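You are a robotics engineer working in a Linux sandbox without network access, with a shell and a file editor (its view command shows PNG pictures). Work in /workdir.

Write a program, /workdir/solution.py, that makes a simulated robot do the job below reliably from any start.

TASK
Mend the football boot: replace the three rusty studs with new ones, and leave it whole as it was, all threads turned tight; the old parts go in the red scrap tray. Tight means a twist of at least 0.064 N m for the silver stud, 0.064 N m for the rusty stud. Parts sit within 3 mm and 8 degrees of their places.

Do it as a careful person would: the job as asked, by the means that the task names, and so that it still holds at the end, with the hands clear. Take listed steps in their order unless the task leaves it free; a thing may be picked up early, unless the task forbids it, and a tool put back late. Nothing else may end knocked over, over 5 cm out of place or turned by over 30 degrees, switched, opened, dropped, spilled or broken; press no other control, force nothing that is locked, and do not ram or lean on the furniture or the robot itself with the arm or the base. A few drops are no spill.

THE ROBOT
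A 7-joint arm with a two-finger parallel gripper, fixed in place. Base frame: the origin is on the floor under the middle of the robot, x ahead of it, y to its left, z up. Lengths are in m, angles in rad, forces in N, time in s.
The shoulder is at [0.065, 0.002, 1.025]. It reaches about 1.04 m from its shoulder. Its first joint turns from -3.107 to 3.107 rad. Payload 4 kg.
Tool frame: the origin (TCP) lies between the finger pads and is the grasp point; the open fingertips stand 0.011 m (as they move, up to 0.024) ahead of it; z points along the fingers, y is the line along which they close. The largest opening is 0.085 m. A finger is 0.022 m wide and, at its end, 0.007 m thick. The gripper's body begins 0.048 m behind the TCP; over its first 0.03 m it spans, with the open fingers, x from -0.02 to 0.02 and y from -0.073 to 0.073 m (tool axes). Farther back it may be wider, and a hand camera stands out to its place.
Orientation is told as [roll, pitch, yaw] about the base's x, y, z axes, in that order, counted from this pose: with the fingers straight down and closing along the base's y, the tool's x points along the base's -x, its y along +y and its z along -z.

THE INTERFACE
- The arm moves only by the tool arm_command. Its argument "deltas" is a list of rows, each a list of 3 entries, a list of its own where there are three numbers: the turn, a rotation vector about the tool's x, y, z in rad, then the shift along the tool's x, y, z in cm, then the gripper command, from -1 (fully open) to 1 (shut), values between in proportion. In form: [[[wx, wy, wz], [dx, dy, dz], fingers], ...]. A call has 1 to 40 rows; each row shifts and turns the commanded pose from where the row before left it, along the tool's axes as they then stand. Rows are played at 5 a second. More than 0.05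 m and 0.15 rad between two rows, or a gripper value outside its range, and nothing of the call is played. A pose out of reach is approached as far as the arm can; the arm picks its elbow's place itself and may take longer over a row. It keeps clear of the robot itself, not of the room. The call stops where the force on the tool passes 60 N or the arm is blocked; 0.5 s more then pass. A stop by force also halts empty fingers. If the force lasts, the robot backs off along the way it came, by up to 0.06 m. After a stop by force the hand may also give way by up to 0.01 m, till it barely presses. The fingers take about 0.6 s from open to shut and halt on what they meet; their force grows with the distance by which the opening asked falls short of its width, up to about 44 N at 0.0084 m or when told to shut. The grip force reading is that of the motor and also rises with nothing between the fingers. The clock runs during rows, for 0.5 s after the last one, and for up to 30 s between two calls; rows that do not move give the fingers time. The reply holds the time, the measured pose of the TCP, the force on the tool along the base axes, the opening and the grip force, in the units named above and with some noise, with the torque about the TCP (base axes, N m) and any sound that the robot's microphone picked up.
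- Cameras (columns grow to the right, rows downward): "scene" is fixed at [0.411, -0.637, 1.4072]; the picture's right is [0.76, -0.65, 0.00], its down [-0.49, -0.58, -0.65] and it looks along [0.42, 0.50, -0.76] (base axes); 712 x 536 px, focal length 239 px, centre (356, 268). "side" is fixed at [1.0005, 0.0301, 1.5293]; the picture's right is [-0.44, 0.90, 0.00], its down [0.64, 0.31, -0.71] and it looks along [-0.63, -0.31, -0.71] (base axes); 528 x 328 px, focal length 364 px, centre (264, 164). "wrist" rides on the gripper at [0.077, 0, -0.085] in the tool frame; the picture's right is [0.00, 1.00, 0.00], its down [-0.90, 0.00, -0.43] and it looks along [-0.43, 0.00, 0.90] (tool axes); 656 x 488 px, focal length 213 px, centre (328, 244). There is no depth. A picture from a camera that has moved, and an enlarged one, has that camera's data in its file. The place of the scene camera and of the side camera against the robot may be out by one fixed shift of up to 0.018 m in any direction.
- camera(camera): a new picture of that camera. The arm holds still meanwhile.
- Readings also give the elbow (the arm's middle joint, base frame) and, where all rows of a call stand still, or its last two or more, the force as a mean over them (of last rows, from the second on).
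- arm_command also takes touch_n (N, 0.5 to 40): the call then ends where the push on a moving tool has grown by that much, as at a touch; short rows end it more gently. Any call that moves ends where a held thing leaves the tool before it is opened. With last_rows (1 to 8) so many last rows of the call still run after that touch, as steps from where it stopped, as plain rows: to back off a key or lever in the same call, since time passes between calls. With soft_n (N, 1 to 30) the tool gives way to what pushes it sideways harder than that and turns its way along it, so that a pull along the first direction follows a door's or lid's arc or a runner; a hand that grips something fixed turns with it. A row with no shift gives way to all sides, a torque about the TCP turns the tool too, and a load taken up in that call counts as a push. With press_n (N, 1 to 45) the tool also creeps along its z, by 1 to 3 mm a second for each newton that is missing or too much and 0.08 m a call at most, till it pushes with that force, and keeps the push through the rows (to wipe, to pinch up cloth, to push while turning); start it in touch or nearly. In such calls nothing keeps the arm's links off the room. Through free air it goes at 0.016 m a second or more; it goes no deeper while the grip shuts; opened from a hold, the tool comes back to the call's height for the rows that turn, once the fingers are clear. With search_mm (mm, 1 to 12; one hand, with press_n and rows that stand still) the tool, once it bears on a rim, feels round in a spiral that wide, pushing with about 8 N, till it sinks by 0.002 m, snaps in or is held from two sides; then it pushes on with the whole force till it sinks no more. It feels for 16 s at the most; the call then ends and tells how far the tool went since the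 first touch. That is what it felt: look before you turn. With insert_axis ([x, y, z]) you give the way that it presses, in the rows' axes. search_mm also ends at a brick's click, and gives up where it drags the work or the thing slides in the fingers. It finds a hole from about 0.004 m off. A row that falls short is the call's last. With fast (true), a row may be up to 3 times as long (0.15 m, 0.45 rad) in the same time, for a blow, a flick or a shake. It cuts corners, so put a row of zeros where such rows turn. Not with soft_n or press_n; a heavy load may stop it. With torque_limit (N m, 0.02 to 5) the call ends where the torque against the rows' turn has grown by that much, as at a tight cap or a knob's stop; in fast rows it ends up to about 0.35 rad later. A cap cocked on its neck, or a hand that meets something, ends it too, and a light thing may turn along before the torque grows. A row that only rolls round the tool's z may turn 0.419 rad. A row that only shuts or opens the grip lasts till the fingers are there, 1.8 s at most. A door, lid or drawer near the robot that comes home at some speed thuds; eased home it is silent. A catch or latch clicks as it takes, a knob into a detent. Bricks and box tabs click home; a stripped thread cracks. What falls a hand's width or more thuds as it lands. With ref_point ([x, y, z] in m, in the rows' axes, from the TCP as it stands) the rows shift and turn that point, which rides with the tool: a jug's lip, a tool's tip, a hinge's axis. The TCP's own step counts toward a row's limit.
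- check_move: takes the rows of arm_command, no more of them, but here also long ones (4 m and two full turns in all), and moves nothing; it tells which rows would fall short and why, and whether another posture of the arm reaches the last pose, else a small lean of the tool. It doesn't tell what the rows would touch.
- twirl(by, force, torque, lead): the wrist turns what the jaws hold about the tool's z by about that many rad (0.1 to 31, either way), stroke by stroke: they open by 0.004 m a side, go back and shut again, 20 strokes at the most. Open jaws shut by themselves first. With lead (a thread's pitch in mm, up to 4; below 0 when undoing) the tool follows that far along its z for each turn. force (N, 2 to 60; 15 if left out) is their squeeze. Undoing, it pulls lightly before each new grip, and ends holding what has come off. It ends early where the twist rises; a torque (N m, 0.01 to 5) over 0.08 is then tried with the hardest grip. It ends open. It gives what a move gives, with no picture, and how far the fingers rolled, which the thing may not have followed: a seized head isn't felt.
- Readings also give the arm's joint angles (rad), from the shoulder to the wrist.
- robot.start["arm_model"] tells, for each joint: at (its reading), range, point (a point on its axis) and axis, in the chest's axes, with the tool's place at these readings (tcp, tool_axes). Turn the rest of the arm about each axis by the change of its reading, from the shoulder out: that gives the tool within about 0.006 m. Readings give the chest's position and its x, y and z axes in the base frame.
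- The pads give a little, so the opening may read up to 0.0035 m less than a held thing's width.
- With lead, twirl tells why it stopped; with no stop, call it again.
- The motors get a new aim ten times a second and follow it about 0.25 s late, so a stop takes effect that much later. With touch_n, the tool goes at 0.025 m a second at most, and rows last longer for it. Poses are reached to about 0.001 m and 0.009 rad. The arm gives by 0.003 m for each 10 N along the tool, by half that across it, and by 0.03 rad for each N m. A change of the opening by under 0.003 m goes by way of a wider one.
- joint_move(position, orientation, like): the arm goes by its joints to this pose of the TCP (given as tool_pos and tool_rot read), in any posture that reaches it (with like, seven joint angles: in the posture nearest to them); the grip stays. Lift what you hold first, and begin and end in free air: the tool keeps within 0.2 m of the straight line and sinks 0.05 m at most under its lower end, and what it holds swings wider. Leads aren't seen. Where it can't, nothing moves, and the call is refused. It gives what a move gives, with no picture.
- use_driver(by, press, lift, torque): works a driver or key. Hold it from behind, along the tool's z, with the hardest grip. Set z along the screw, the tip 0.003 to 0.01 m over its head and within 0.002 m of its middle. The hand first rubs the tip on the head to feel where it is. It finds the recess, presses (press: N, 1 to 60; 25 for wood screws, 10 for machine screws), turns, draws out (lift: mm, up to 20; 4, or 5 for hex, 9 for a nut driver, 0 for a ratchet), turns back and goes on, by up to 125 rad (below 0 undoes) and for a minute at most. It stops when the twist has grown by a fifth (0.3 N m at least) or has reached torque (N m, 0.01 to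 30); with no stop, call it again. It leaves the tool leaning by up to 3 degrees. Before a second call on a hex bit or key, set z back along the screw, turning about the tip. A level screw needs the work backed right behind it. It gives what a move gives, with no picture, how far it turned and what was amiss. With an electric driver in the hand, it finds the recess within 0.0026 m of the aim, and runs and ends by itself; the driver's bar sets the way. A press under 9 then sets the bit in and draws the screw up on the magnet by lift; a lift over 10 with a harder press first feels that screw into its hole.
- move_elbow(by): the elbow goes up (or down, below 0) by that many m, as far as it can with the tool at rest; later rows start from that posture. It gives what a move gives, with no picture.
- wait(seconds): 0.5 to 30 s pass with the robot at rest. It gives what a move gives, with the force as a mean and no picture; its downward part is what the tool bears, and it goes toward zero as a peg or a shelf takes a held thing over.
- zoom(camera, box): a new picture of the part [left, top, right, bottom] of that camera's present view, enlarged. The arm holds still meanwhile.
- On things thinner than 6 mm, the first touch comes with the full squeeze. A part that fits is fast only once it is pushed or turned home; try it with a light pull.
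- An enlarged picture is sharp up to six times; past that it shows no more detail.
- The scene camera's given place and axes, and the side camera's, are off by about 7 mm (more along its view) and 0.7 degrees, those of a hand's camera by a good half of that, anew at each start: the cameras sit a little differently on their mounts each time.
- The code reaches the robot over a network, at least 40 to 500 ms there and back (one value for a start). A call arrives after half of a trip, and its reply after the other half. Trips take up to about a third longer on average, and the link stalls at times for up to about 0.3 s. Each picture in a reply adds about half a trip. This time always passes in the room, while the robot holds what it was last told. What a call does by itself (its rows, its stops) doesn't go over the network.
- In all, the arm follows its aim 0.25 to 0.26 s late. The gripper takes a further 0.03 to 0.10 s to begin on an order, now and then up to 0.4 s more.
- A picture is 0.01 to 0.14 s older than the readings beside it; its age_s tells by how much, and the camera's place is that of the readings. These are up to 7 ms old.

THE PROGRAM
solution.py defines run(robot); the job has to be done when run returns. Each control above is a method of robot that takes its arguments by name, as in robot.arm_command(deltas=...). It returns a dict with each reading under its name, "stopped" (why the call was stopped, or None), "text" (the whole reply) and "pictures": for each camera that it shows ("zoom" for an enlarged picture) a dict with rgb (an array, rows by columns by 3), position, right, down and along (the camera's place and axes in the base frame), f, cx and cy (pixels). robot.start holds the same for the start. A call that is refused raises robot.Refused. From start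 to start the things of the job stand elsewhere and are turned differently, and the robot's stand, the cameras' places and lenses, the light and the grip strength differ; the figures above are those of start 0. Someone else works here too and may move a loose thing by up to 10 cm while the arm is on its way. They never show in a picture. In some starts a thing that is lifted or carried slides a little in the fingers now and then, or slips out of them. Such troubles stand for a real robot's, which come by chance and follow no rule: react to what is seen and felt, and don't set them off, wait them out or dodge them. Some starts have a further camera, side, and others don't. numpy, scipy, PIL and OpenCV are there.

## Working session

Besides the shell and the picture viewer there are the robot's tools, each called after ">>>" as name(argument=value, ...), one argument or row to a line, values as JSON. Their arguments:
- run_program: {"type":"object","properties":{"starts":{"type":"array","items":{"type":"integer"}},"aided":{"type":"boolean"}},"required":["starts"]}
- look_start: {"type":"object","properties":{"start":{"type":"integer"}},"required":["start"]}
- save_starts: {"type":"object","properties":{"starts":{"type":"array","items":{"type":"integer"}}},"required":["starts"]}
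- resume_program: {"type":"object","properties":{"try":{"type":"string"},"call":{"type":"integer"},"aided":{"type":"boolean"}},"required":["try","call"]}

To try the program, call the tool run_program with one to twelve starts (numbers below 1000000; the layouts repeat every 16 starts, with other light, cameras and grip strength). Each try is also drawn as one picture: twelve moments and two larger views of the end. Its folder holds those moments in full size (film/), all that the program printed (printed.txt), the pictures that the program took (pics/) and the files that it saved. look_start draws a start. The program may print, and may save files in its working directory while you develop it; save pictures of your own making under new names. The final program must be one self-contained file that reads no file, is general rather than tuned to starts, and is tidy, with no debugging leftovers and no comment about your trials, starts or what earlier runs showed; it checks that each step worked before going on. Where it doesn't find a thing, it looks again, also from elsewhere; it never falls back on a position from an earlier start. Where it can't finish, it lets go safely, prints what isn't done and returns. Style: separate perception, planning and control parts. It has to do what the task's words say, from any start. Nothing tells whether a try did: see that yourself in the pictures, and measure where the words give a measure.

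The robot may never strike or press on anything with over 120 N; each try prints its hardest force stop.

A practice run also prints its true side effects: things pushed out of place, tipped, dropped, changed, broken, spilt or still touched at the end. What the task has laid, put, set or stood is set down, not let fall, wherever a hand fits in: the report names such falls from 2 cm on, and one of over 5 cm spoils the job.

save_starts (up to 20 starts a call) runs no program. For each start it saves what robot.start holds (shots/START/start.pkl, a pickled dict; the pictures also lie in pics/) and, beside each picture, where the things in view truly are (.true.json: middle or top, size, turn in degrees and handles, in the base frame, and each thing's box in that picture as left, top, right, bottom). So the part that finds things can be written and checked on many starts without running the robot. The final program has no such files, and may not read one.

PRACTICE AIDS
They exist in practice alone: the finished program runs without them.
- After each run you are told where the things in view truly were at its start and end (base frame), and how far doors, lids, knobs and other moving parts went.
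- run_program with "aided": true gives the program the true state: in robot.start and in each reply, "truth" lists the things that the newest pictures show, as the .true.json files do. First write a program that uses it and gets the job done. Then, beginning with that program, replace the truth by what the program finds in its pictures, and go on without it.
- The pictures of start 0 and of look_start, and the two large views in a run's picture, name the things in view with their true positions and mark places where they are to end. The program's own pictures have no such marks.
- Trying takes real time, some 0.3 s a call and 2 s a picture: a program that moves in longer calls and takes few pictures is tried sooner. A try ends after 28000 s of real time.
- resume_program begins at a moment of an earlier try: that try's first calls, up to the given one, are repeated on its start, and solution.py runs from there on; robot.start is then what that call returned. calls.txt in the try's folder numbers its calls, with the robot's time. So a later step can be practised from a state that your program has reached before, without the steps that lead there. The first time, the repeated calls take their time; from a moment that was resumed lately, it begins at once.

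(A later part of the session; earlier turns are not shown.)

```bash
cd /workdir && cat parts/50_job.py
```

```text
# ======================================================================================
# The job
# ======================================================================================

@dataclass(frozen=True, eq=False)
class Loose:
    """A stud that has been found lying about, with the low steps that may be around it."""
    pose: Pose
    kind: str
    steps: Steps

    @property
    def middle(self):
        return self.pose.apply(STUD_MIDDLE)


class Bench:
    """What is known of the work bench, and the looks that keep it up to date."""
    EYE_LEVEL = 0.175          # the camera's height over the sockets when it looks round
    EYE_RANGE = 0.7            # places farther than this from the shoulder are seen aslant
    ARM_RANGE = 0.97           # and beyond this nothing can be taken up
    STRIDE = 45 * MM
    CARRYING_STRIDE = 12 * MM

    def __init__(self, arm, reach):
        self.arm = arm
        self.reach = reach
        self.boot = None
        self.tray = None
        self.sockets = ["unseen"] * len(SOCKETS)
        self.loose = []
        self.scrap = []
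        self.open_places = []
        self.held = None

    def height(self, over_sockets):
        return self.boot.p[2] + over_sockets

    def socket(self, k):
        return self.boot.apply(SOCKETS[k])

    def studded(self, but=None):
        return [k for k, content in enumerate(self.sockets) if content != "empty" and k != but]

    def space(self, but=None):
        """The obstacles, leaving out the stud in one socket or one loose stud."""
        blocks = boot_blocks(self.boot, self.studded(but))
        blocks += [stud_block(stud.middle, 11 * MM) for stud in self.loose if stud is not but]
        if self.tray is not None:
            blocks += tray_blocks(self.tray) + [stud_block(place, 11 * MM) for place in self.scrap]
        return Space(blocks, self.height(BOARD_LEVEL) + 30 * MM)

    def travel(self, goal):
        """Moves the hand round the obstacles to a goal; slowly, if it carries a stud."""
        arm = self.arm
        setting = self.reach, self.space(), hand_points(arm.opening, self.held)
        if self.held is not None and in_tray(self.tray, goal.p):
            path = route_into_tray(*setting, self.boot, self.tray, arm.pose, goal)
        else:
            path = route(*setting, arm.pose, goal)
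        stopped = arm.follow(path, self.STRIDE if self.held is None else self.CARRYING_STRIDE)
        if stopped:
            raise Trouble(f"a move was stopped: {stopped}")

    def station(self, bearing, radius, lean):
        """A pose high over the bench, with the camera leant away from the robot."""
        point = self.reach.shoulder + radius * level(bearing) + 0.08 * UP
        return self.reach.compose(point, 0.0, -lean * level(bearing + math.pi / 2))

    def straighten(self):
        """Lifts the hand and brings the arm back to its usual posture."""
        arm = self.arm
        bearing = self.reach.bearing(arm.pose.p)
        station = self.station(bearing, 0.5, 0.25)
        arm.follow([self.reach.leant_in(Pose(at_height(arm.pose.p, station.p[2] - 0.08), arm.pose.R))])
        arm.unfold(station, bearing)

    def eye(self, target):
        """The camera's usual place for a look at a target."""
        beyond = max(0.0, apart(target, self.reach.shoulder) - self.EYE_RANGE)
        outward = level(self.reach.bearing(target))
        return at_height(target - beyond * outward, self.height(self.EYE_LEVEL))

    def stand_to_see(self, target, offset=np.zeros(3), spin=None, lean=np.zeros(3)):
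        """Brings the camera to its place for a target, moved by an offset; False if it can't."""
        spin = self.reach.split(self.arm.pose)[0] if spin is None else spin
        eye = self.eye(target)
        pose = viewpoint(self.reach, eye + offset, target, spin, lean + swing(-UP, unit(target - eye)))
        if pose is not None:
            self.travel(pose)
        return pose is not None

    # ---- the boot

    def sweep_for_boot(self):
        """Looks round the robot until the boot shows; returns its rough pose."""
        arm, reach = self.arm, self.reach
        bearing = np.clip(reach.bearing(arm.pose.p), -0.6, 0.6)
        arm.unfold(self.station(bearing, 0.5, 0.25), bearing)
        for radius, lean, span in ((0.5, 0.25, 1.0), (0.55, 0.45, 1.5), (0.42, 0.1, 2.5)):
            stops = [bearing, *np.arange(-span, span + 0.1, 0.5)]
            while stops:
                goal = stops.pop(np.argmin(np.abs(np.subtract(stops, bearing))))
                way = np.linspace(bearing, goal, 2 + int(abs(goal - bearing) / 0.07))
                arm.follow(reach.glide(arm.pose, self.station(bearing, radius, lean))
                           + [self.station(b, radius, lean) for b in way])
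                bearing = goal
                boot = spot_boot(arm.picture())
                if boot is not None:
                    return boot
        raise Trouble("the boot is not to be seen")

    def boot_picture(self, boot=None):
        return self.arm.picture((boot or self.boot).apply(grid([-0.17, 0.17], [-0.08, 0.08])))

    def find_boot(self):
        """Finds the boot, and on it the error with which the camera is mounted."""
        self.boot = self.sweep_for_boot()
        self.stand_to_see(self.boot.p, spin=0.0)
        self.boot = spot_boot(self.arm.picture()) or self.boot
        out = level(self.reach.bearing(self.boot.p))
        left = np.cross(UP, out)
        views = []
        for spin, offset, lean in ((0.0, -0.09 * out, -0.5 * left),
                                   (-1.2, -0.05 * left - 0.03 * out, 0.4 * out - 0.1 * left),
                                   (-2.0, -0.05 * out, 0.0 * out),
                                   (0.0, 0.04 * out, 0.0 * out),
                                   (1.2, 0.05 * left - 0.03 * out, -0.4 * out - 0.1 * left),
                                   (2.0, -0.05 * out, 0.0 * out)):
            if self.stand_to_see(self.boot.p, offset, spin, lean):
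                views.append(self.boot_picture())
        fit = calibrate(views, self.boot) if len(views) >= 4 else None
        if fit is None:
            self.boot = None
            raise Trouble("the boot could not be measured")
        self.boot, self.arm.mount = fit
        self.sockets = [max(("rusty", "silver", "empty"), key=votes.count) for votes
                        in zip(*(socket_contents(view, self.boot) for view in views))]

    def look_at_boot(self):
        """Brings the boot's pose up to date from above; returns the view, across which it lies."""
        for offset in [np.zeros(3)] + [0.1 * level(a) for a in range(0, 6, 2)]:
            spin = (self.boot.heading - self.reach.bearing(self.boot.p)) % math.pi - math.pi / 2
            if self.stand_to_see(self.boot.p, offset, spin):
                view = self.confirm_boot()
                if view is None and (rough := spot_boot(self.arm.picture())) is not None:
                    view = self.confirm_boot(Pose(at_height(rough.p, self.boot.p[2]), rough.R))
                if view is not None:
                    return view
        raise Trouble("the boot is not where it was")

    def confirm_boot(self, guess=None):
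        """Measures the boot about where it was or is guessed to be; returns the view, or None
        if the boot isn't there."""
        view = self.boot_picture(guess)
        boot, _, share = fit_boot(view, guess or self.boot, self.studded(), self.held)
        if share < 0.6:
            return None
        self.boot = boot
        return view

    def socket_is_filled(self, k):
        """Takes a thorough look at whether a stud stands in a socket."""
        if socket_contents(self.look_at_boot(), self.boot)[k] == "empty":
            return False
        stud = self.inspect(self.socket(k), (SOLE_LEVEL,), but=k)
        return stud is None or stands_in(stud.pose, self.socket(k))

    # ---- the tray

    def look_at_tray(self):
        """Finds the tray, measures it from above and notes the rusty studs in it."""
        board = self.height(BOARD_LEVEL)
        stations = [self.boot.apply(np.array([x, y, BOARD_LEVEL]))
                    for x, y in ((-0.25, 0), (0, 0.15), (0, -0.15), (0.3, 0), (-0.4, -0.15))]
        for station in ([] if self.tray is None else [self.tray.p]) + stations:
            if not self.stand_to_see(station, spin=0.0):
                continue
            for tray, _ in red_patches(self.arm.picture(), board)[:2]:
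                for _ in range(2):
                    if not self.stand_to_see(tray.p, spin=0.0):
                        break
                    view = self.arm.picture(tray.apply(grid([-0.11, 0.11], [-0.1, 0.1])))
                    for tray, whole in red_patches(view, board)[:1]:
                        if whole:
                            self.tray, self.scrap = tray, scrap_in_tray(view, tray)
                            return
        raise Trouble("the scrap tray is not to be seen")

    # ---- loose studs

    def inspect(self, place, levels, but=None):
        """Looks at a place from up to three sides; returns the stud that is there, or None."""
        space, views, offsets = self.space(but), [], []
        point = at_height(place, self.height(max(levels)) + 0.012)
        options = [np.zeros(3)] + [r * level(a * math.pi / 4) for r in (0.06, 0.13) for a in range(8)]
        options = [o * (self.eye(point) - point)[2] / 0.28 for o in options]
        options = [o for o in options if space.in_sight(self.eye(point) + o, point)]
        while options and len(views) < 3:
            spread = [min((np.linalg.norm(o - used) for used in offsets), default=0) for o in options]
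            offset = options.pop(int(np.argmax(spread)))
            if self.stand_to_see(point, offset):
                offsets.append(offset)
                views.append(self.arm.picture(point + square(35)[::70, ::70]))
        stud = fit_loose(views, place, [self.height(z) for z in levels]) if len(views) > 1 else None
        if stud is None or looks_like_socket(stud, self.boot):
            return None
        return Loose(stud, stud_kind(views, stud), Steps(views[0], stud, self.height(PLATE_LEVEL)))

    def note(self, stud):
        if stud is not None and not (stud.kind == "rusty" and in_tray(self.tray, stud.middle)):
            self.loose = [s for s in self.loose if apart(s.middle, stud.middle) > 15 * MM] + [stud]

    def at_large(self, kind):
        return [stud for stud in self.loose if stud.kind == kind]

    def survey(self, stations, kind, near):
        """Pictures the bench from some stations.  Returns the views, and the places in them
        where a stud may be: the likeliest first, given that it is sought near a place."""
        views, spots = [], []
        for station in stations:
            middle = at_height(station, self.height(BOARD_LEVEL + 0.018))
            places = middle + grid(np.arange(-175, 176) * MM, np.arange(-130, 131) * MM) @ self.boot.R.T
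            if self.stand_to_see(middle, spin=0.0):
                view = self.arm.picture(places[::130, ::175])
                views.append(view)
                spots += [(strength / (0.5 + apart(place, near)), place)
                          for strength, place in stud_spots(view, places, kind)
                          if apart(place, self.reach.shoulder) < self.ARM_RANGE
                          and not behind_sole(view, self.boot, place)]
        return views, [place for _, place in sorted(spots, key=lambda spot: -spot[0])]

    def stations(self, xs, ys):
        """A zigzag over a lattice in the boot's frame, as far as the arm can get at it."""
        rows = [self.boot.apply(row)[::(-1) ** k] for k, row in enumerate(grid(xs, ys))]
        return [p for p in np.vstack(rows) if 0.3 < apart(p, self.reach.shoulder) < self.ARM_RANGE + 0.05
                and abs(wrap(self.reach.bearing(p) - self.reach.bearing(self.boot.p))) < 1.2]

    def search(self, kind, wanted, near=None):
        """Looks for loose studs until so many are known: on the boot and near a place if
        one is given, then on the board, then all around."""
        tried = []

        def follow_up(places, most, levels=(TABLE_LEVEL, BOARD_LEVEL, PLATE_LEVEL)):
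            """Inspects places that are new; returns whether enough studs are known."""
            most += len(tried)
            for place in places:
                if len(self.at_large(kind)) >= wanted or len(tried) >= most:
                    break
                known = self.scrap + [stud.middle for stud in self.at_large(kind)]
                if (all(apart(place, other) > 12 * MM for other in tried)
                        and all(apart(place, other) > 16 * MM for other in known)):
                    tried.append(place)
                    self.note(self.inspect(place, levels))
            return len(self.at_large(kind)) >= wanted

        if near is None:
            near = self.boot.p
        else:
            strays = strays_on_sole(self.look_at_boot(), self.boot, self.studded())
            if follow_up(strays, 6, (SOLE_LEVEL,)):
                return
            tried.clear()
            side = self.boot.R[:, 1] * math.copysign(0.06, self.boot.local(near)[1])
            if follow_up(self.survey([near + side], kind, near)[1], 5):
                return
        views, places = self.survey(self.stations((-0.25, 0.05, 0.35), (-0.125, 0.105)), kind, near)
        self.open_places = open_places(views, self.boot)
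        if not follow_up(places, 12):
            around = self.stations((-0.4, -0.1, 0.2, 0.5), (-0.45, -0.225, 0.0, 0.225, 0.45))
            follow_up(self.survey(around, kind, near)[1], 25)


class Job:
    """The steps of the repair, and which of them comes next."""
    TIGHTENING_TORQUE = 0.13   # well over what counts as tight, well under what does harm
    ATTEMPTS = 8

    def __init__(self, robot):
        self.arm = Arm(robot)
        self.reach = Reach(robot.start)
        self.bench = Bench(self.arm, self.reach)
        self.held_kind = None
        self.last_held_at = None
        self.misses_with_hold = 0
        self.removed = 0
        self.still_to_turn = collections.defaultdict(float)
        self.reviewed = False
        self.failed_grasps = []
        self.blocked_places = []
        self.failures = collections.Counter()

    # ---- handling

    def approach(self, goal, stride=4 * MM):
        """Feels its way to a nearby pose; returns whether something stopped it.
        A touch counts when it is felt twice at the same place."""
        arm, touched_at = self.arm, None
        for _ in range(4):
            if not arm.feel(self.reach.glide(arm.pose, goal, 0.012), stride):
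                return False
            if touched_at is not None and np.linalg.norm(arm.pose.p - touched_at) < 1.5 * MM:
                break
            touched_at, stride = arm.pose.p, min(stride, 2 * MM)
        return True

    def back_off(self, direction=None):
        pose = self.arm.pose
        goal = hovering(self.reach, pose, -pose.axis if direction is None else direction)
< truncated lines 310-312 >
...ld):
        """Notes that the fingers have shut on a stud."""
        self.bench.held, self.held_kind = in_jaws(held, self.arm.opening), kind
        self.last_held_at, self.misses_with_hold = self.arm.pose.p, 0

    def check_hold(self):
        if not self.arm.holding:
            raise Trouble("the stud has slipped out of the fingers")

    def measure_hold(self):
        """Looks how the stud sits between the fingers now."""
        bench = self.bench
        self.check_hold()
        if not lengthwise(bench.held):
            view = self.arm.picture(self.arm.pose.apply(bench.held.apply(2 * STUD)))
            held, score = fit_held(view, bench.held)
            if score > 0.3:
                bench.held = held

    def let_go(self):
        self.arm.open(grip_of(self.bench.held).opening)
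        self.bench.held, self.last_held_at = None, self.arm.pose.p
        self.back_off()

    def pick_up(self, stud):
        arm, bench = self.arm, self.bench
        if apart(stud.middle, bench.boot.p) < 0.25:
            bench.look_at_boot()
        space = bench.space(but=stud)
        failed = [pose for pose in self.failed_grasps if apart(pose.p, stud.middle) < 0.03]
        try:
            grip, grasp = plan_grasp(self.reach, space, stud.pose, stud.steps,
                                     stud.kind == "silver", failed)
            self.failed_grasps.append(grasp)
            arm.open(grip.opening)
            bench.travel(hovering(self.reach, grasp, -grasp.axis))
        finally:
            bench.loose.remove(stud)
            self.last_held_at = stud.middle
        pose, score = fit_again(arm.picture(stud.middle + square(25)[::50, ::50]), stud.pose)
        if score < 0.3:
            raise Trouble("a stud is no longer where it was seen")
        grasp = grasp.shifted(pose.p - stud.pose.p)
        arm.settle(hovering(self.reach, grasp, -grasp.axis))
        if self.approach(grasp) and np.linalg.norm(arm.pose.p - grasp.p) > 3 * MM:
            raise Trouble("the hand touched something on its way to a stud")
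        arm.shut()
        if not arm.holding:
            raise Trouble("the fingers missed the stud")
        self.failed_grasps.pop()
        self.take(stud.kind, arm.pose.inverse() @ pose)
        self.back_off()
        self.measure_hold()

    def hover_to_place(self, attitude, places, most_tilt):
        """Carries the stud over the best of some places; returns it and the hand's heading."""
        bench = self.bench
        plan = plan_placement(self.reach, bench.space(), self.arm.pose, bench.held, attitude,
                              places, most_tilt)
        if plan is not None:
            pose = resting_pose(self.reach, bench.held, attitude, plan[1], plan[0])
            bench.travel(hovering(self.reach, pose, UP))
            self.measure_hold()
        return plan

    def lower(self, attitude, place, heading):
        """Lowers the held stud till it touches; returns how far over the place that was."""
        pose = resting_pose(self.reach, self.bench.held, attitude, heading, place)
        close = hovering(self.reach, pose, UP, 4 * MM)
        if not self.approach(close):
            self.arm.settle(close)
            self.check_hold()
            if not self.approach(pose.shifted(-10 * MM * UP), 1 * MM):
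                self.check_hold()
                raise Trouble("there was nothing to set the stud on")
        self.check_hold()
        return self.arm.pose.p[2] - pose.p[2]

    def set_aside(self):
        """Stands the held stud on the open board or, failing that, lays or sets it down there."""
        bench = self.bench
        space = bench.space()
        places = sorted((place for place in bench.open_places if space.distance(place + 0.01 * UP) > 0.04
                         and all(apart(place, other) > 0.05 for other in self.blocked_places)),
                        key=lambda place: apart(place, self.arm.pose.p))[:120]
        for attitude in ["upright"] * (slant(bench.held) < STANDING_LEAN + 0.1) + ["lying", "as held"]:
            plan = self.hover_to_place(attitude, places, 0.02)
            if plan is not None:
                if self.lower(attitude, *plan) > 5 * MM:
                    self.blocked_places.append(plan[0])
                    raise Trouble("something is in the way on the board")
                self.let_go()
                return bench.note(bench.inspect(plan[0], (BOARD_LEVEL,)))
        raise Trouble("there is no room to set a stud down")

    # ---- turning

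    def hover_over_socket(self, k):
        """Brings the open hand over a socket; returns whether a stud stands in it."""
        arm, bench = self.arm, self.bench
        arm.open(APPROACH_OPENING)
        sure = False
        for _ in range(3):
            bench.travel(hovering(self.reach, turning_pose(self.reach, bench.socket(k)), UP))
            if not bench.confirm_boot():
                bench.look_at_boot()
            elif sure or stud_in_socket(arm.picture(bench.socket(k) + 2 * STUD), bench.socket(k)):
                return True
            elif not (sure := bench.socket_is_filled(k)):
                return False
        raise Trouble("the boot is not where it was")

    def empty_socket(self, k):
        """Notes that the stud has left a socket; returns its kind."""
        bench = self.bench
        kind = "rusty" if bench.sockets[k] == "rusty" else "silver"
        self.removed += kind == "rusty"
        bench.sockets[k], self.last_held_at = "empty", bench.socket(k)
        return kind

    def turn_stud(self, k, angle, force, **limits):
        """Centres the hand on the stud in a socket and turns it for a while; returns how far
        the fingers rolled and why they stopped.  The hand ends over the socket, with the
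        stud if that has come off."""
        arm = self.arm
        if not self.hover_over_socket(k):
            raise Trouble(f"a {self.empty_socket(k)} stud has fallen from its socket")
        pose = turning_pose(self.reach, self.bench.socket(k))
        arm.settle(hovering(self.reach, pose, UP))
        if self.approach(pose) and arm.pose.p[2] > pose.p[2] + 2 * MM:
            raise Trouble("the hand touched something on its way to a socket")
        arm.settle(pose)
        rolled, why = arm.twirl(angle, force, **limits)
        if "still held" in why:
            arm.shut()
            self.take(self.empty_socket(k), Pose(fingertip(arm.opening) * UP, FINGERS_DOWN))
        self.back_off(UP)
        arm.unwind()
        return rolled, why

    def unscrew(self, k):
        self.bench.look_at_boot()
        for _ in range(5):
            self.turn_stud(k, -24.0, 30)
            if self.bench.held is not None:
                return self.measure_hold()
        raise Trouble("a stud does not come off")

    def tighten(self, k):
        """Turns a stud until it resists with the tightening torque.  One that binds early,
        or never, has not taken its thread and has to come out again."""
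        sockets = self.bench.sockets
        for _ in range(6):
            rolled, why = self.turn_stud(k, 24.0, 15, torque=self.TIGHTENING_TORQUE)
            self.still_to_turn[k] -= rolled
            if "torque asked for" in why and self.still_to_turn[k] < THREAD_TURN / 4:
                sockets[k] = "tight"
                return
            if self.still_to_turn[k] < -THREAD_TURN:
                break
        sockets[k] = "cocked"
        raise Trouble("a stud does not go home")

    # ---- the old studs

    def scrap(self):
        """Sets the rusty stud in the hand down in the tray, away from the others."""
        arm, bench = self.arm, self.bench
        if self.misses_with_hold:
            bench.look_at_tray()
        places = tray_places(bench.tray, bench.boot, bench.scrap + self.blocked_places)
        plan = (self.hover_to_place("as held", places[:3], 0.4)
                or self.hover_to_place("as held", places, 0.4))
        if plan is None:
            raise Trouble("the tray is out of reach")
        if not tray_is_there(arm.picture(), bench.tray):
            raise Trouble("the tray is no longer where it was seen")
        if self.lower("as held", *plan) > 12 * MM:
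            self.blocked_places.append(plan[0])
            raise Trouble("something is in the way in the tray")
        self.let_go()
        bench.look_at_tray()

    def retrieve(self):
        """Takes up a rusty stud that has gone astray, unless it turns up in the tray."""
        bench = self.bench
        if not bench.at_large("rusty"):
            bench.look_at_tray()
            if len(bench.scrap) >= self.removed:
                return
            bench.search("rusty", 1, self.last_held_at)
        if not bench.at_large("rusty"):
            raise NotFound("a rusty stud is not to be found")
        self.pick_up(bench.at_large("rusty")[0])

    # ---- the new studs

    def fetch(self):
        """Takes up a new stud: one that is on the boot first, then the ones that stand."""
        bench = self.bench
        wanted = bench.sockets.count("empty")
        if len(bench.at_large("silver")) < wanted:
            bench.search("silver", wanted, self.last_held_at)
        studs = sorted(bench.at_large("silver"),
                       key=lambda stud: (stud.middle[2] < bench.height(SOLE_LEVEL), -stud.pose.axis[2]))
        if not studs:
            raise NotFound("no new stud is to be found")
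        self.pick_up(studs[self.failures["fetch", wanted] // 2 % len(studs)])

    def bring_new(self):
        """Sets the new stud in the hand into a socket, or down where it can be taken better."""
        bench = self.bench
        if ready_for_socket(bench.held) and self.misses_with_hold < 3:
            if self.misses_with_hold:
                bench.look_at_boot()
            empty = [k for k, content in enumerate(bench.sockets) if content == "empty"]
            for k in sorted(empty, key=lambda k: -apart(bench.socket(k), self.reach.shoulder)):
                plan = self.hover_to_place("upright", [bench.socket(k)], 0.06)
                if plan is not None:
                    return self.insert(k, plan[1])
        self.set_aside()

    def insert(self, k, heading):
        arm, bench = self.arm, self.bench
        if not bench.confirm_boot():
            raise Trouble("the boot is not where it was")
        if self.lower("upright", bench.socket(k), heading) > 3 * MM:
            raise Trouble("something is in the way over a socket")
        self.measure_hold()
        if apart((arm.pose @ bench.held).apply(-SHANK_LENGTH * UP), bench.socket(k)) > 1.6 * MM:
            raise Trouble("the stud has missed its socket")
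        bench.sockets[k], self.still_to_turn[k] = "started", THREAD_TURN
        self.let_go()

    # ---- the whole

    def take_stock(self):
        self.bench.look_at_tray()
        self.bench.search("silver", self.bench.sockets.count("rusty"))

    def review(self):
        """Looks the finished work over, which leaves the hand clear of it."""
        bench = self.bench
        bench.look_at_tray()
        for k, content in enumerate(socket_contents(bench.look_at_boot(), bench.boot)):
            if content == "empty" and bench.sockets[k] != "empty" and not bench.socket_is_filled(k):
                self.empty_socket(k)
        self.reviewed = True

    def steps_due(self):
        """The steps that are still to do, the most pressing first: (name, action) pairs."""
        bench = self.bench

        def for_sockets(content, action):
            return [((action.__name__, k), functools.partial(action, k))
                    for k in range(len(SOCKETS)) if bench.sockets[k] == content]

        empty, astray = bench.sockets.count("empty"), self.removed - len(bench.scrap)
        if bench.boot is None:
            return [(("find the boot",), bench.find_boot)]
        if bench.tray is None:
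            return [(("take stock",), self.take_stock)]
        if bench.held is not None:
            return [(("scrap", self.removed), self.scrap) if self.held_kind == "rusty"
                    else (("set in", empty), self.bring_new)]
        return ([(("retrieve", astray, len(bench.at_large("rusty"))), self.retrieve)] * (astray > 0)
                + for_sockets("started", self.tighten)
                + for_sockets("cocked", self.unscrew)
                + for_sockets("rusty", self.unscrew)
                + [(("fetch", empty), self.fetch)] * (empty > 0)
                + for_sockets("silver", self.tighten)
                + [(("review",), self.review)] * (not self.reviewed))

    def recover(self):
        """Frees the hand after a step has gone wrong, and notes if the stud has left it."""
        arm, bench = self.arm, self.bench
        self.misses_with_hold += 1
        if bench.held is not None and not arm.holding:
            bench.held, self.last_held_at = None, arm.pose.p
        if bench.held is None:
            arm.open(max(arm.opening, APPROACH_OPENING))
        if bench.boot is not None and arm.pose.p[2] < bench.height(0.06):
            self.back_off()
        if arm.strained:
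            bench.straighten()

    def put_down_here(self):
        """Lowers the held stud onto whatever is under it."""
        pose = self.arm.pose
        self.approach(Pose(at_height(pose.p, self.bench.height(TABLE_LEVEL)), pose.R))
        self.let_go()

    def attempt(self, name, action):
        """Carries out a step; returns whether it worked."""
        try:
            action()
        except (Trouble, self.arm.robot.Refused, ValueError, IndexError, cv2.error) as trouble:
            self.failures[name] += getattr(trouble, "weight", 1)
            print(f"{name[0]}: {trouble}")
            return False
        return True

    def left_undone(self):
        sockets = self.bench.sockets
        counts = {"sockets not seen": sockets.count("unseen"),
                  "rusty studs still in the boot": sockets.count("rusty"),
                  "empty sockets": sockets.count("empty"),
                  "studs not found tight": sum(map(sockets.count, ("started", "cocked", "silver"))),
                  "old studs not seen in the tray": self.removed - len(self.bench.scrap)}
        return [f"{what}: {count}" for what, count in counts.items() if count > 0]

    def run(self):
        for _ in range(100):
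            due = [step for step in self.steps_due() if self.failures[step[0]] < self.ATTEMPTS]
            if not due:
                break
            self.reviewed = False
            if not self.attempt(*due[0]):
                self.attempt(("recover",), self.recover)
        for way in (self.set_aside, self.put_down_here):
            if self.bench.held is not None and not self.attempt(("let go",), way):
                self.attempt(("recover",), self.recover)
        undone = self.left_undone()
        print("Not done - " + "; ".join(undone) if undone else "The boot is mended.")


def run(robot):
    Job(robot).run()
```

```bash
cd /workdir && cat parts/00_head.py parts/10_models.py
```

```text
"""Replace the three rusty studs of a football boot with new ones.

The file has four parts: models of the things, perception, planning and control.
The job itself, at the end, strings them together.  Units are m, rad, N and N m.
"""
import collections
import functools
import itertools
import math
from dataclasses import dataclass

import cv2
import numpy as np
from scipy import ndimage
from scipy.optimize import least_squares
from scipy.spatial.transform import Rotation

MM = 0.001
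UP = np.array([0.0, 0.0, 1.0])
FINGERS_DOWN = np.diag([-1.0, 1.0, -1.0])


class Trouble(Exception):
    """A step did not work out."""
    weight = 1                 # how many of the step's attempts that uses up


class NotFound(Trouble):
    """A thorough search has been in vain."""
    weight = 3


def unit(v):
    return np.asarray(v, float) / np.linalg.norm(v)


def wrap(angle):
    return (angle + math.pi) % math.tau - math.pi


def level(azimuth):
    """The horizontal unit vector that points along an azimuth."""
    return np.array([math.cos(azimuth), math.sin(azimuth), 0.0])


def azimuth_of(v):
    return math.atan2(v[1], v[0])


def angle_between(a, b):
    return math.acos(np.clip(a @ b, -1.0, 1.0))


def apart(a, b):
    """The horizontal distance between two points."""
    return math.hypot(a[0] - b[0], a[1] - b[1])


def at_height(point, z):
    return np.array([point[0], point[1], z])


def turn(vector):
    """The rotation matrix of a rotation vector."""
    return Rotation.from_rotvec(vector).as_matrix()


def turn_vector(matrix):
    return Rotation.from_matrix(matrix).as_rotvec()


def swing(a, b):
    """The rotation vector that takes the unit vector a to b by the shortest way."""
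    normal = np.cross(a, b)
    size = np.linalg.norm(normal)
    if size < 1e-9:
        return np.array([angle_between(a, b), 0.0, 0.0])
    return normal / size * angle_between(a, b)


def grid(xs, ys, z=0.0):
    """An array (rows, columns, 3) of points on a horizontal plane."""
    x, y = np.meshgrid(xs, ys)
    return np.stack([x, y, np.full_like(x, z, dtype=float)], axis=-1)


def square(span):
    """Horizontal shifts of up to `span` mm, 1 mm apart."""
    return grid(*[np.arange(-span, span + 1) * MM] * 2)


@dataclass(frozen=True, eq=False)
class Pose:
    """A place p and a rotation matrix R."""
    p: np.ndarray
    R: np.ndarray

    @staticmethod
    def flat(p, heading=0.0):
        return Pose(np.asarray(p, float), turn(heading * UP))

    @staticmethod
    def along(p, axis):
        return Pose(np.asarray(p, float), turn(swing(UP, axis)))

    @property
    def axis(self):
        return self.R[:, 2]

    @property
    def heading(self):
        return azimuth_of(self.R[:, 0])

    def apply(self, points):
        return points @ self.R.T + self.p

    def local(self, points):
        return (points - self.p) @ self.R

    def shifted(self, by):
        return Pose(self.p + by, self.R)

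    def inverse(self):
        return Pose(-self.p @ self.R, self.R.T)

    def gap(self, other):
        """The distance to another pose, in which a turn counts with a lever of 15 cm."""
        return np.linalg.norm(other.p - self.p) + 0.15 * np.linalg.norm(turn_vector(self.R.T @ other.R))

    def __matmul__(self, other):
        return Pose(self.apply(other.p), self.R @ other.R)


# ======================================================================================
# Models: the shapes of the things and of the hand
# ======================================================================================

def lathe(profile, count=36):
    """Points on the solid that a profile of (height, radius) pairs in mm sweeps about z."""
    a = np.arange(count) * math.tau / count
    return MM * np.vstack([np.column_stack([r * np.cos(a), r * np.sin(a), np.full(count, z)])
                           for z, r in profile])


def cuboid(xs, ys, zs, spacing):
    """Points on the faces of a box that is given by its spans in mm."""
    ticks = [np.linspace(a, b, 2 + int(abs(b - a) / spacing)) for a, b in (xs, ys, zs)]
    points = np.array(list(itertools.product(*ticks)))
    on_face = (points == points.min(axis=0)) | (points == points.max(axis=0))
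    return MM * points[on_face.any(axis=1)]


# A stud's frame: the origin is under the middle of its head, z runs to the head's top.
STUD_RADIUS = 9.4 * MM
STUD_WAIST = 9.3 * MM          # the height of the head's straight part, which is gripped
STUD_HEIGHT = 18 * MM
SHANK_LENGTH = 6 * MM
THREAD_PITCH_MM = 0.8
THREAD_TURN = 6 * math.tau     # from the thread's first bite to the seat
HEAD = lathe([(0, 9.25), (9, 9.25), (15.7, 6.9), (18, 5.1)])
HEAD_TOP = lathe([(18, 5.1)])
HEAD_BASE = lathe([(0, 9.25)])
SHANK = lathe([(0, 2.4), (-6, 2.4)], 16)
SHANK_CORE = lathe([(-1.5, 1.3), (-3, 1.3), (-4.5, 1.3)], 6)
STUD = np.vstack([HEAD[::3], SHANK[::2]])
STUD_MIDDLE = 6 * MM * UP
RESTING_TILTS = np.radians([0, 38, 90, 109.5, 180])    # on its shank, rim, waist, taper or top
PROPPED_TILTS = np.radians([20, 63, 135])              # against some other thing

# The boot's frame: the origin is level with the sockets' rims, x runs to the toe.
SOCKETS = MM * np.array([(-94, -20, 0), (-94, 20, 0), (36, -30, 0), (36, 31, 0),
                         (93, -21, 0), (93, 19, 0)])
SOCKET_RING = lathe([(-2, 10.45), (-0.6, 10.45), (0, 9.75)])
SOLE_LEVEL = -2.4 * MM
STRIPE_MIDDLE = np.array([-26.5 * MM, 5 * MM, SOLE_LEVEL])
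STRIPE_LENGTH = 77.7 * MM
STRIPE = np.vstack([STRIPE_MIDDLE + lathe([(0, 7)]) + [end * 31.85 * MM, 0, 0]
                    for end in (-1, 1)])
SOLE_EDGES = MM * np.array([       # x, left edge, right edge
    (-138, 0, 0), (-130, 19, -19), (-120, 27, -27), (-100, 33, -33), (-60, 34, -30),
    (-20, 37, -27), (0, 40, -32), (40, 46, -45), (60, 46, -47), (80, 41, -45),
    (100, 33, -37), (120, 21, -25), (138, 0, 0)])

# The board that the boot stands on, across the boot's frame, and the levels in that frame.
BOARD_MIDDLE = -20 * MM
BOARD_HALF_WIDTH = 150 * MM
PLATE_LEVEL = -117 * MM
BOARD_LEVEL = -127 * MM
TABLE_LEVEL = -141 * MM

# The tray's frame: the origin is under the middle of its floor, x runs along it.
TRAY_HALF = MM * np.array([65, 55])
TRAY_FLOOR = 4 * MM
TRAY_RIM = 28 * MM

# The hand, in the tool frame.
FULL_OPENING = 85 * MM
PAD_HALF_WIDTH = 11 * MM
CAMERA = Pose(np.array([0.077, 0.0, -0.085]),
              np.array([[0.0, -0.9028, -0.43], [1.0, 0.0, 0.0], [0.0, -0.43, 0.9028]]))
PALM = cuboid((-20, 20), (-43, 43), (-100, -48), 14)
HAND_BODY = np.vstack([
    PALM,
    cuboid((-55, -32), (-18, 18), (-120, -83), 12),
    cuboid((65, 98), (-22, 22), (-115, -83), 12),
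    cuboid((35, 78), (-45, 45), (-165, -143), 20),
    lathe([(z, 38) for z in range(-100, -150, -15)], 16),
    lathe([(z, 48) for z in range(-160, -370, -25)], 12)])


def fingertip(opening):
    """How far the fingertips stand ahead of the TCP."""
    return (24 - 13 * (opening / FULL_OPENING) ** 2) * MM


def finger_parts(opening):
    """The convex parts of both fingers at an opening: pads, their backing and the links."""
    h, tip = opening / 2 / MM, fingertip(opening) / MM
    parts = [cuboid((-11, 11), (h, h + 7), (tip - 38, tip), 5),
             cuboid((-11, 11), (h + 7, h + 13), (tip - 38, tip - 5.5), 8),
             cuboid((-14, 14), (h, h + 28), (tip - 58, tip - 38), 10),
             cuboid((-18, 18), (10, 64 + h / 4), (-80, tip - 62), 14)]
    return parts + [part * [1, -1, 1] for part in parts]


def hand_points(opening, held=None):
    """Points on the hand, and on the stud that it holds."""
    parts = finger_parts(opening) + [HAND_BODY]
    return np.vstack(parts if held is None else parts + [held.apply(STUD)])
```

```bash
cd /workdir && cat parts/30_reach.py parts/32_grasp.py
```

```text
# ======================================================================================
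# Planning: reach, free space and routes
# ======================================================================================

class Reach:
    """What the arm can reach with its elbow up."""
    STRETCH_SPARE = 6 * MM
    WRIST_BEND = (0.3, 1.92)
    WRIST_ROLL = 2.7

    def __init__(self, start):
        model = start["arm_model"]
        points = np.array(model["point"]) + start["chest position"]
        self.shoulder = at_height(points[0], points[1][2])
        self.upper = np.linalg.norm(points[3] - points[1])
        self.fore = np.linalg.norm(points[5] - points[3])
        self.hand = np.linalg.norm(np.subtract(model["tcp"], model["point"][5]))

    def bearing(self, point):
        return azimuth_of(point - self.shoulder)

    def to_wrist(self, pose):
        return pose.p - self.hand * pose.axis - self.shoulder

    def spare(self, pose):
        """How much farther the arm could stretch."""
        return self.upper + self.fore - np.linalg.norm(self.to_wrist(pose))

    def wrist(self, pose):
        """The angles of the last three joints: forearm roll, bend and hand roll."""
        line = self.to_wrist(pose)
        span = np.linalg.norm(line)
        side = unit(np.cross(UP, line))
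        dip = math.acos(np.clip((span ** 2 + self.fore ** 2 - self.upper ** 2)
                                / (2 * span * self.fore), -1.0, 1.0))
        forearm = (line * math.cos(dip) + np.cross(side, line) * math.sin(dip)) / span
        hinge = unit(np.cross(forearm, pose.axis))
        x = pose.R[:, 0]
        return (angle_between(side, hinge), angle_between(forearm, pose.axis),
                math.atan2(x @ hinge, x @ np.cross(pose.axis, hinge)))

    def allows(self, pose, easing=0.0):
        """Whether a pose is reached with room to spare; `easing` (0 to 1) asks for less."""
        if (self.spare(pose) < self.STRETCH_SPARE * (1 - 0.5 * easing)
                or np.linalg.norm(self.to_wrist(pose)[:2]) < 0.26):
            return False
        twist, bend, roll = self.wrist(pose)
        low, high = self.WRIST_BEND
        return (twist < 1.9 + 0.3 * easing and low - 0.1 * easing < bend < high + 0.07 * easing
                and abs(roll) < self.WRIST_ROLL + 0.2 * easing)

    def compose(self, point, spin, lean=np.zeros(3)):
        """The pose at a point with the camera turned `spin` from straight away from the
        robot, and the hand then leant by a rotation vector."""
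        yaw = self.bearing(point) + math.pi + spin
        return Pose(point, turn(lean) @ turn(yaw * UP) @ FINGERS_DOWN)

    def split(self, pose):
        """The spin and the lean of a pose."""
        lean = swing(-UP, pose.axis)
        spin = azimuth_of(turn(-lean) @ pose.R[:, 0]) - self.bearing(pose.p)
        roll = self.wrist(pose)[2]
        return roll + wrap(spin - roll), lean

    def leant_in(self, pose, pivot=None, spare=STRETCH_SPARE):
        """The pose, leant about a pivot towards the robot as far as the reach calls for."""
        pivot = pose.p if pivot is None else pivot
        step = turn(-0.004 * level(self.bearing(pose.p) + math.pi / 2))
        for _ in range(250):
            if self.spare(pose) >= spare:
                break
            pose = Pose(pivot + step @ (pose.p - pivot), step @ pose.R)
        return pose

    def raised(self, pose, z):
        """The pose at another height, with the hand only as leant as the wrist allows there."""
        spin, lean = self.split(pose)
        options = (self.leant_in(self.compose(at_height(pose.p, z), spin, share * lean))
                   for share in np.linspace(1, 0, 11))
        return next(filter(lambda option: self.allows(option, 0.5), options),
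                    self.leant_in(Pose(at_height(pose.p, z), pose.R)))

    def glide(self, start, goal, stride=0.035):
        """Poses on a way that curves round the robot, turning the way that the wrist allows."""
        begin, end = (np.hstack([apart(pose.p, self.shoulder), self.bearing(pose.p), pose.p[2],
                                 *self.split(pose)]) for pose in (start, goal))
        change = end - begin
        change[1] = wrap(change[1])
        turning = abs(change[1] + change[3]) + np.linalg.norm(change[4:])
        count = math.ceil(max(np.linalg.norm(goal.p - start.p) / stride, turning / 0.11, 1))
        spare = min(self.spare(start), self.spare(goal), 2 * self.STRETCH_SPARE)
        poses = []
        for t in np.arange(1, count) / count:
            radius, bearing, z, spin, *lean = begin + t * change
            point = at_height(self.shoulder + radius * level(bearing), z)
            poses.append(self.leant_in(self.compose(point, spin, lean), spare=spare))
        return poses + [goal]


@dataclass(frozen=True, eq=False)
class Block:
    """An upright obstacle with rounded corners, in the frame of the thing it is part of."""
    frame: Pose
    middle: tuple
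    half: tuple
    rounding: float
    span: tuple

    def distance(self, points):
        local = self.frame.local(points)
        out = np.abs(local[..., :2] - self.middle) - self.half + self.rounding
        sideways = (np.linalg.norm(np.maximum(out, 0), axis=-1)
                    + np.minimum(out.max(axis=-1), 0) - self.rounding)
        upright = np.maximum(local[..., 2] - self.span[1], self.span[0] - local[..., 2])
        return np.where((sideways > 0) & (upright > 0), np.hypot(sideways, upright),
                        np.maximum(sideways, upright))


def boot_blocks(boot, sockets_with_studs):
    shapes = [((-64, 1.5), (74, 35), 30, (-127, -2)),        # heel and waist
              ((50, -0.5), (58, 47), 42, (-60, -2)),         # forefoot
              ((100, -1), (38, 34), 33, (-50, -2)),          # toe
              ((40, 0), (60, 16), 12, (-127, -50)),          # post
              ((0, 0), (140, 60), 12, (-127, -117))]         # plate
    blocks = [Block(boot, *(np.multiply(value, MM) for value in shape)) for shape in shapes]
    return blocks + [stud_block(boot.apply(SOCKETS[k] + STUD_MIDDLE)) for k in sockets_with_studs]


def stud_block(middle, radius=STUD_RADIUS):
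    return Block(Pose.flat(middle), (0, 0), (radius, radius), radius, (-12 * MM, 12 * MM))


def tray_blocks(tray):
    wall = 2 * MM
    return [Block(tray, end * across * (TRAY_HALF - wall), np.where(across, wall, TRAY_HALF), 0,
                  (0, TRAY_RIM)) for across in np.eye(2) for end in (-1, 1)]


class Space:
    """The known obstacles, over a ground that is taken to be cluttered up to `ground`."""

    def __init__(self, blocks, ground):
        self.blocks = blocks
        self.ground = ground
        self.top = max([ground] + [block.frame.p[2] + block.span[1] for block in blocks])

    def distance(self, points):
        distances = [block.distance(points) for block in self.blocks]
        return np.min(distances + [np.full(points.shape[:-1], np.inf)], axis=0)

    def clearance(self, poses, body):
        """The least distance from the blocks, up to 3 cm, of a body at these poses."""
        points = np.vstack([pose.apply(body) for pose in poses])
        return self.distance(points[points[:, 2] < self.top + 0.03]).min(initial=0.03)

    def in_sight(self, eye, point):
        line = point + np.linspace(0.04, 1.0, 60)[:, None] * (eye - point)
        return self.distance(line).min() > 6 * MM


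def way_out(reach, space, body, pose):
    """The nearest pose, back along the fingers, from which the hand can rise past the obstacles."""
    needed = min(space.clearance([pose], body) - 1 * MM, 4 * MM)
    for back in np.arange(0.0, 0.13, 0.015):
        out = reach.leant_in(pose.shifted(-back * pose.axis)) if back else pose
        above = reach.raised(out, max(out.p[2], space.top + 0.03))
        if space.clearance(reach.glide(pose, out, 0.01) + reach.glide(out, above, 0.01), body) > needed:
            return out
    return pose


def route(reach, space, body, start, goal):
    """Poses that lead out, up, across, down and in to a goal, as low as the obstacles allow."""
    first, last = (way_out(reach, space, body, end) for end in (start, goal))
    tight = min(space.clearance([first, last], body), 8 * MM) - 2 * MM
    best = None
    for z in max(first.p[2], last.p[2]) + np.arange(0.0, 0.25, 0.015):
        rise, fall = (reach.raised(end, z) for end in (first, last))
        lowest = min(pose.apply(body)[:, 2].min() for pose in reach.glide(rise, fall))
        across = reach.glide(rise, fall, 0.012)
        if lowest < space.ground or space.clearance(across, body) < min(15 * MM, tight + z - last.p[2]):
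            continue
        legs = reach.glide(first, rise, 0.01) + reach.glide(fall, last, 0.01)
        if space.clearance(legs, body) >= min(tight, 2 * MM):
            stops = [start, first, rise, fall, last, goal]
            path = [pose for a, b in zip(stops, stops[1:]) for pose in reach.glide(a, b)]
            if all(reach.allows(pose, 1.0) for pose in path):
                return path
            best = best or path
    if best is None:
        raise Trouble("there is no free way for the hand")
    return best


def route_into_tray(reach, space, body, boot, tray, start, goal):
    """A route that comes down well beside the tray, if it can on the open near side of
    the boot, and then goes in low over the rim."""
    def drawback(pose):
        high_way = tray.local(np.linspace(start.p, pose.p, 20)[1:])
        gap = (np.abs(high_way[:, :2]) - TRAY_HALF).max(axis=1).min()
        return apart(pose.p, start.p) + abs(boot.local(pose.p)[1] + 0.08) + 10 * max(0.0, 0.04 - gap)

    over = reach.leant_in(goal.shifted(8 * MM * UP))
    needed = min(space.clearance([over], body) - 1 * MM, 10 * MM)
    ring = [over.shifted(radius * level(a)) for radius in (0.1, 0.14, 0.18, 0.22)
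            for a in np.arange(24) * math.tau / 24]
    for beside in map(reach.leant_in, sorted(ring, key=drawback)):
        if reach.allows(beside) and space.clearance([beside], body) > needed:
            low_way = reach.glide(beside, over, 0.012)
            descent = reach.glide(reach.raised(beside, start.p[2]), beside)
            if (all(space.clearance([pose], body) > needed for pose in descent + low_way)
                    and min(pose.apply(body)[:, 2].min() for pose in low_way) > space.ground):
                return route(reach, space, body, start, beside) + low_way + [goal]
    return route(reach, space, body, start, goal)


def viewpoint(reach, eye, target, spin, lean=np.zeros(3)):
    """A pose that has the camera at `eye` and the target in view, clear of the fingers,
    with the hand's spin as near to the given one as may be; None if there is none."""
    for option in sorted(spin + np.arange(-5.2, 5.3, 0.4), key=lambda s: abs(s - spin)):
        pose = reach.compose(eye, option, lean)
        pose = reach.leant_in(pose.shifted(-pose.R @ CAMERA.p), eye, 20 * MM)
        x, y, z = (pose @ CAMERA).local(target)
        if abs(option) < 2.5 and abs(x) < 0.8 * z and -0.95 * z < y < 0.08 * z and reach.allows(pose):
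            return pose
    return None


# ======================================================================================
# Planning: taking studs up and putting them down
# ======================================================================================

APPROACH_OPENING = 30 * MM
HOVER = 32 * MM
SOCKET_LEAN = 0.3              # the most that the hand may lean when it sets a stud in
STANDING_LEAN = 0.8            # and when it stands one up on the board


def slant(held):
    """The angle by which the hand leans when the stud that it holds is upright."""
    return angle_between(held.axis, -UP)


def hovering(reach, pose, direction, height=HOVER):
    return reach.leant_in(pose.shifted(height * direction))


@dataclass(frozen=True, eq=False)
class Grip:
    """A way to hold a stud: its width between the pads, and the points in its frame
    (midway between the pads) that they must cover."""
    width: float
    core: np.ndarray
    extra_cost: float

    @property
    def opening(self):
        return self.width + APPROACH_OPENING - 2 * STUD_RADIUS


ACROSS = Grip(2 * STUD_RADIUS, np.linspace(0.5 * MM, STUD_WAIST - 0.5 * MM, 12)[:, None] * UP, 0.0)
ENDWISE = Grip(STUD_HEIGHT + SHANK_LENGTH, STUD_MIDDLE + lathe([(0, 4)], 12), 0.8)
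ASKEW = Grip(26 * MM, ENDWISE.core, 5.0)


def grip_of(held):
    return ENDWISE if lengthwise(held) else ACROSS


@functools.cache
def finger_ends(grip):
    """Points on the ends of the fingers, both open for a grip and shut on the stud."""
    points = np.vstack(finger_parts(grip.width) + finger_parts(grip.opening))
    return points[points[:, 2] > -12 * MM]


def shank_lead(held):
    """How far the shank's end reaches beyond the fingers when the held stud is upright."""
    return held.local(finger_ends(ACROSS))[:, 2].min() + SHANK_LENGTH


def ready_for_socket(held):
    return slant(held) < SOCKET_LEAN + 0.06 and shank_lead(held) > 1 * MM


def grasp_axes(stud):
    """The grips that a resting stud allows, each with the hand's orientations for it."""
    all_round = [level(a) for a in np.arange(24) * math.tau / 24]
    if abs(stud.axis[2]) > 0.9:
        closings = [(ACROSS, stud.R @ y) for y in all_round]
    else:
        closings = [(ACROSS, turn(roll * stud.axis) @ unit(np.cross(UP, stud.axis)))
                    for roll in np.add.outer([0, math.pi], [0, -0.08, 0.08, -0.16, 0.16]).ravel()]
        closings += [(ENDWISE, stud.axis), (ENDWISE, -stud.axis)] + [(ASKEW, y) for y in all_round]
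    leans = np.outer([-1, 1], [0.03, 0.06, 0.1, 0.15, 0.2, 0.28, 0.4, 0.55, 0.7, 0.8, 0.9]).ravel()
    for grip, y in closings:
        for lean in (0.0, *leans):
            z = turn(lean * y) @ unit(y[2] * y - UP)
            yield grip, np.column_stack([np.cross(y, z), y, z])


def handling_cost(stud, R, to_be_fitted):
    """How much work is left after a stud has been taken up with this orientation."""
    lean, angle = angle_between(R[:, 2], -UP), angle_between(R[:, 2], -stud.axis)
    if not to_be_fitted:
        return lean
    if angle < STANDING_LEAN:
        return angle + 0.6 * (angle > SOCKET_LEAN)
    to_lay_down = abs(angle - math.pi / 2)
    return 3.0 + 0.5 * lean + to_lay_down + 3.0 * (to_lay_down > STANDING_LEAN)


def grasp_options(reach, stud, to_be_fitted):
    """The poses in which the pads would hold a stud and stay clear of the ground, as
    (cost, grip, pose), the cheapest first."""
    ground = stud.apply(STUD)[:, 2].min()
    options = []
    for grip, R in grasp_axes(stud):
        core, tip = stud.apply(grip.core), fingertip(grip.width)
        central = Pose(core.mean(axis=0) - tip * R[:, 2], R)
        if not reach.allows(central, 1.0):
            continue
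        effort = (handling_cost(stud, R, to_be_fitted) + grip.extra_cost
                  + 0.03 * abs(reach.wrist(central)[2]))
        lowest = central.apply(finger_ends(grip))[:, 2].min()
        held = central.inverse() @ stud
        lead = shank_lead(held) if to_be_fitted and slant(held) < STANDING_LEAN else math.inf
        for depth, aside in itertools.product((1.5, 3, 4.5, 6.5), (0, -3, 3, -6, 6)):
            shift = R @ [aside * MM, 0, depth * MM]
            pose = central.shifted(shift)
            x, _, z = pose.local(core).T
            overlap = ((np.abs(x) < PAD_HALF_WIDTH) & (z < tip)).mean()
            if lowest + shift[2] > ground + 1.8 * MM and overlap > 0.6:
                cost = (effort + 0.025 * abs(aside) + 0.03 * abs(depth - 4.5) + 0.5 * (1 - overlap)
                        + 0.06 * max(0.0, 2 - (lead + shift @ stud.axis) / MM))
                options.append((cost, grip, pose))
    return sorted(options, key=lambda option: option[0])


def plan_grasp(reach, space, stud, steps, to_be_fitted, failed=()):
    """The best grip and pose to take up a stud with; `failed` are poses tried in vain."""
    bodies = {grip: hand_points(grip.opening) for grip in (ACROSS, ENDWISE, ASKEW)}
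    best_cost, best, hopeless = math.inf, None, set()
    for cost, grip, pose in grasp_options(reach, stud, to_be_fitted):
        if cost >= best_cost:
            break
        if pose.R.tobytes() in hopeless:
            continue
        gap = steps.clearance(pose.apply(finger_ends(grip))) / MM
        cost += 0.12 * np.clip(6 - gap, 0, 6) + 0.7 * np.clip(2 - gap, 0, 30)
        cost += sum(4 * max(0.0, 1 - pose.gap(other) / 0.08) for other in failed)
        if cost >= best_cost:
            continue
        above = hovering(reach, pose, -pose.axis)
        if not (reach.allows(pose) and reach.allows(above, 0.5)
                and pose.apply(HAND_BODY)[:, 2].min() > space.ground):
            continue
        clearance = space.clearance([pose, pose.shifted(-HOVER / 2 * pose.axis), above], bodies[grip])
        cost += 0.06 * max(0.0, 10 - clearance / MM)
        if clearance < -6 * MM:
            hopeless.add(pose.R.tobytes())
        elif clearance > 1.5 * MM and cost < best_cost:
            best_cost, best = cost, (grip, pose)
    if best is None:
        raise Trouble("a stud lies where the hand can't get at it")
    return best


def resting_pose(reach, held, attitude, heading, place):
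    """The hand's pose that sets the held stud down on a place: "upright", "lying" or
    "as held".  The heading turns the hand about the vertical."""
    axis = FINGERS_DOWN @ held.axis
    wanted = {"upright": UP, "as held": axis, "lying": unit(axis * [1, 1, 0] + [1e-6, 0, 0])}[attitude]
    pose = Pose(np.zeros(3), turn(heading * UP) @ turn(swing(axis, wanted)) @ FINGERS_DOWN)
    lowest = pose.apply(np.vstack([held.apply(STUD), finger_ends(grip_of(held))]))[:, 2].min()
    foot = at_height((pose @ held).apply(STUD_MIDDLE), lowest)
    return reach.leant_in(pose.shifted(place - foot), place)


def plan_placement(reach, space, hand, held, attitude, places, most_tilt):
    """The best of the ways to set the held stud down on one of the places, which are given
    in order of preference; returns the place and the hand's heading, or None."""
    body = hand_points(grip_of(held).opening)
    spin = reach.wrist(hand)[2]
    best_cost, best = math.inf, None
    for rank, place in enumerate(places):
        lowest = max(space.ground - 15 * MM, place[2] + 15 * MM)
        for heading in np.arange(24) * math.tau / 24:
            if 0.02 * rank >= best_cost:
                return best
            pose = resting_pose(reach, held, attitude, heading, place)
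            above = hovering(reach, pose, UP)
            stud = pose @ held
            tilt = {"upright": angle_between(stud.axis, UP), "lying": abs(stud.axis[2]),
                    "as held": angle_between(pose.axis, -UP)}[attitude]
            roll = reach.wrist(pose)[2]
            cost = 0.02 * rank + 10 * tilt + 0.1 * abs(roll) + 0.03 * abs(roll - spin)
            if (tilt > most_tilt or cost >= best_cost or not reach.allows(pose)
                    or not reach.allows(above, 0.5)
                    or pose.apply(HAND_BODY)[:, 2].min() < lowest):
                continue
            poses = [pose, above]
            if attitude == "lying":
                again = steep_grasp(stud)
                if not all(reach.allows(p) for p in (again, again.shifted(-HOVER * again.axis))):
                    continue
                poses.append(again)
            clearance = space.clearance(poses, body)
            cost += 0.05 * max(0.0, 20 - clearance / MM)
            if clearance > 2 * MM and cost < best_cost:
                best_cost, best = cost, (place, heading)
    return best


def tray_places(tray, boot, taken):
    """Places in the tray, the best first: away from those that are taken, and over the board,
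    since a tray that juts out would tip."""
    def drawback(place):
        jut = abs(boot.local(place)[1] - BOARD_MIDDLE) - (BOARD_HALF_WIDTH - 20 * MM)
        room = min([apart(place, other) for other in taken] + [0.03])
        return apart(place, tray.p) / 4 + max(jut, 0.0) - 2 * room

    places = tray.apply(grid([-0.032, 0.0, 0.032], [0.0, -0.018, 0.018], TRAY_FLOOR))
    return sorted(places.reshape(-1, 3), key=drawback)


def turning_pose(reach, socket):
    """The hand's pose for turning the stud in a socket, with the fingertips just clear of the rim."""
    return reach.leant_in(reach.compose(socket + (fingertip(ACROSS.width) + 4 * MM) * UP, 0.0), socket)


def steep_grasp(stud):
    """The hand's pose that takes up a lying stud so that it can be stood on its shank."""
    z = unit(-1.2 * stud.axis - UP)
    y = unit(np.cross(z, UP))
    return Pose(stud.p - 18 * MM * z, np.column_stack([np.cross(y, z), y, z]))
```

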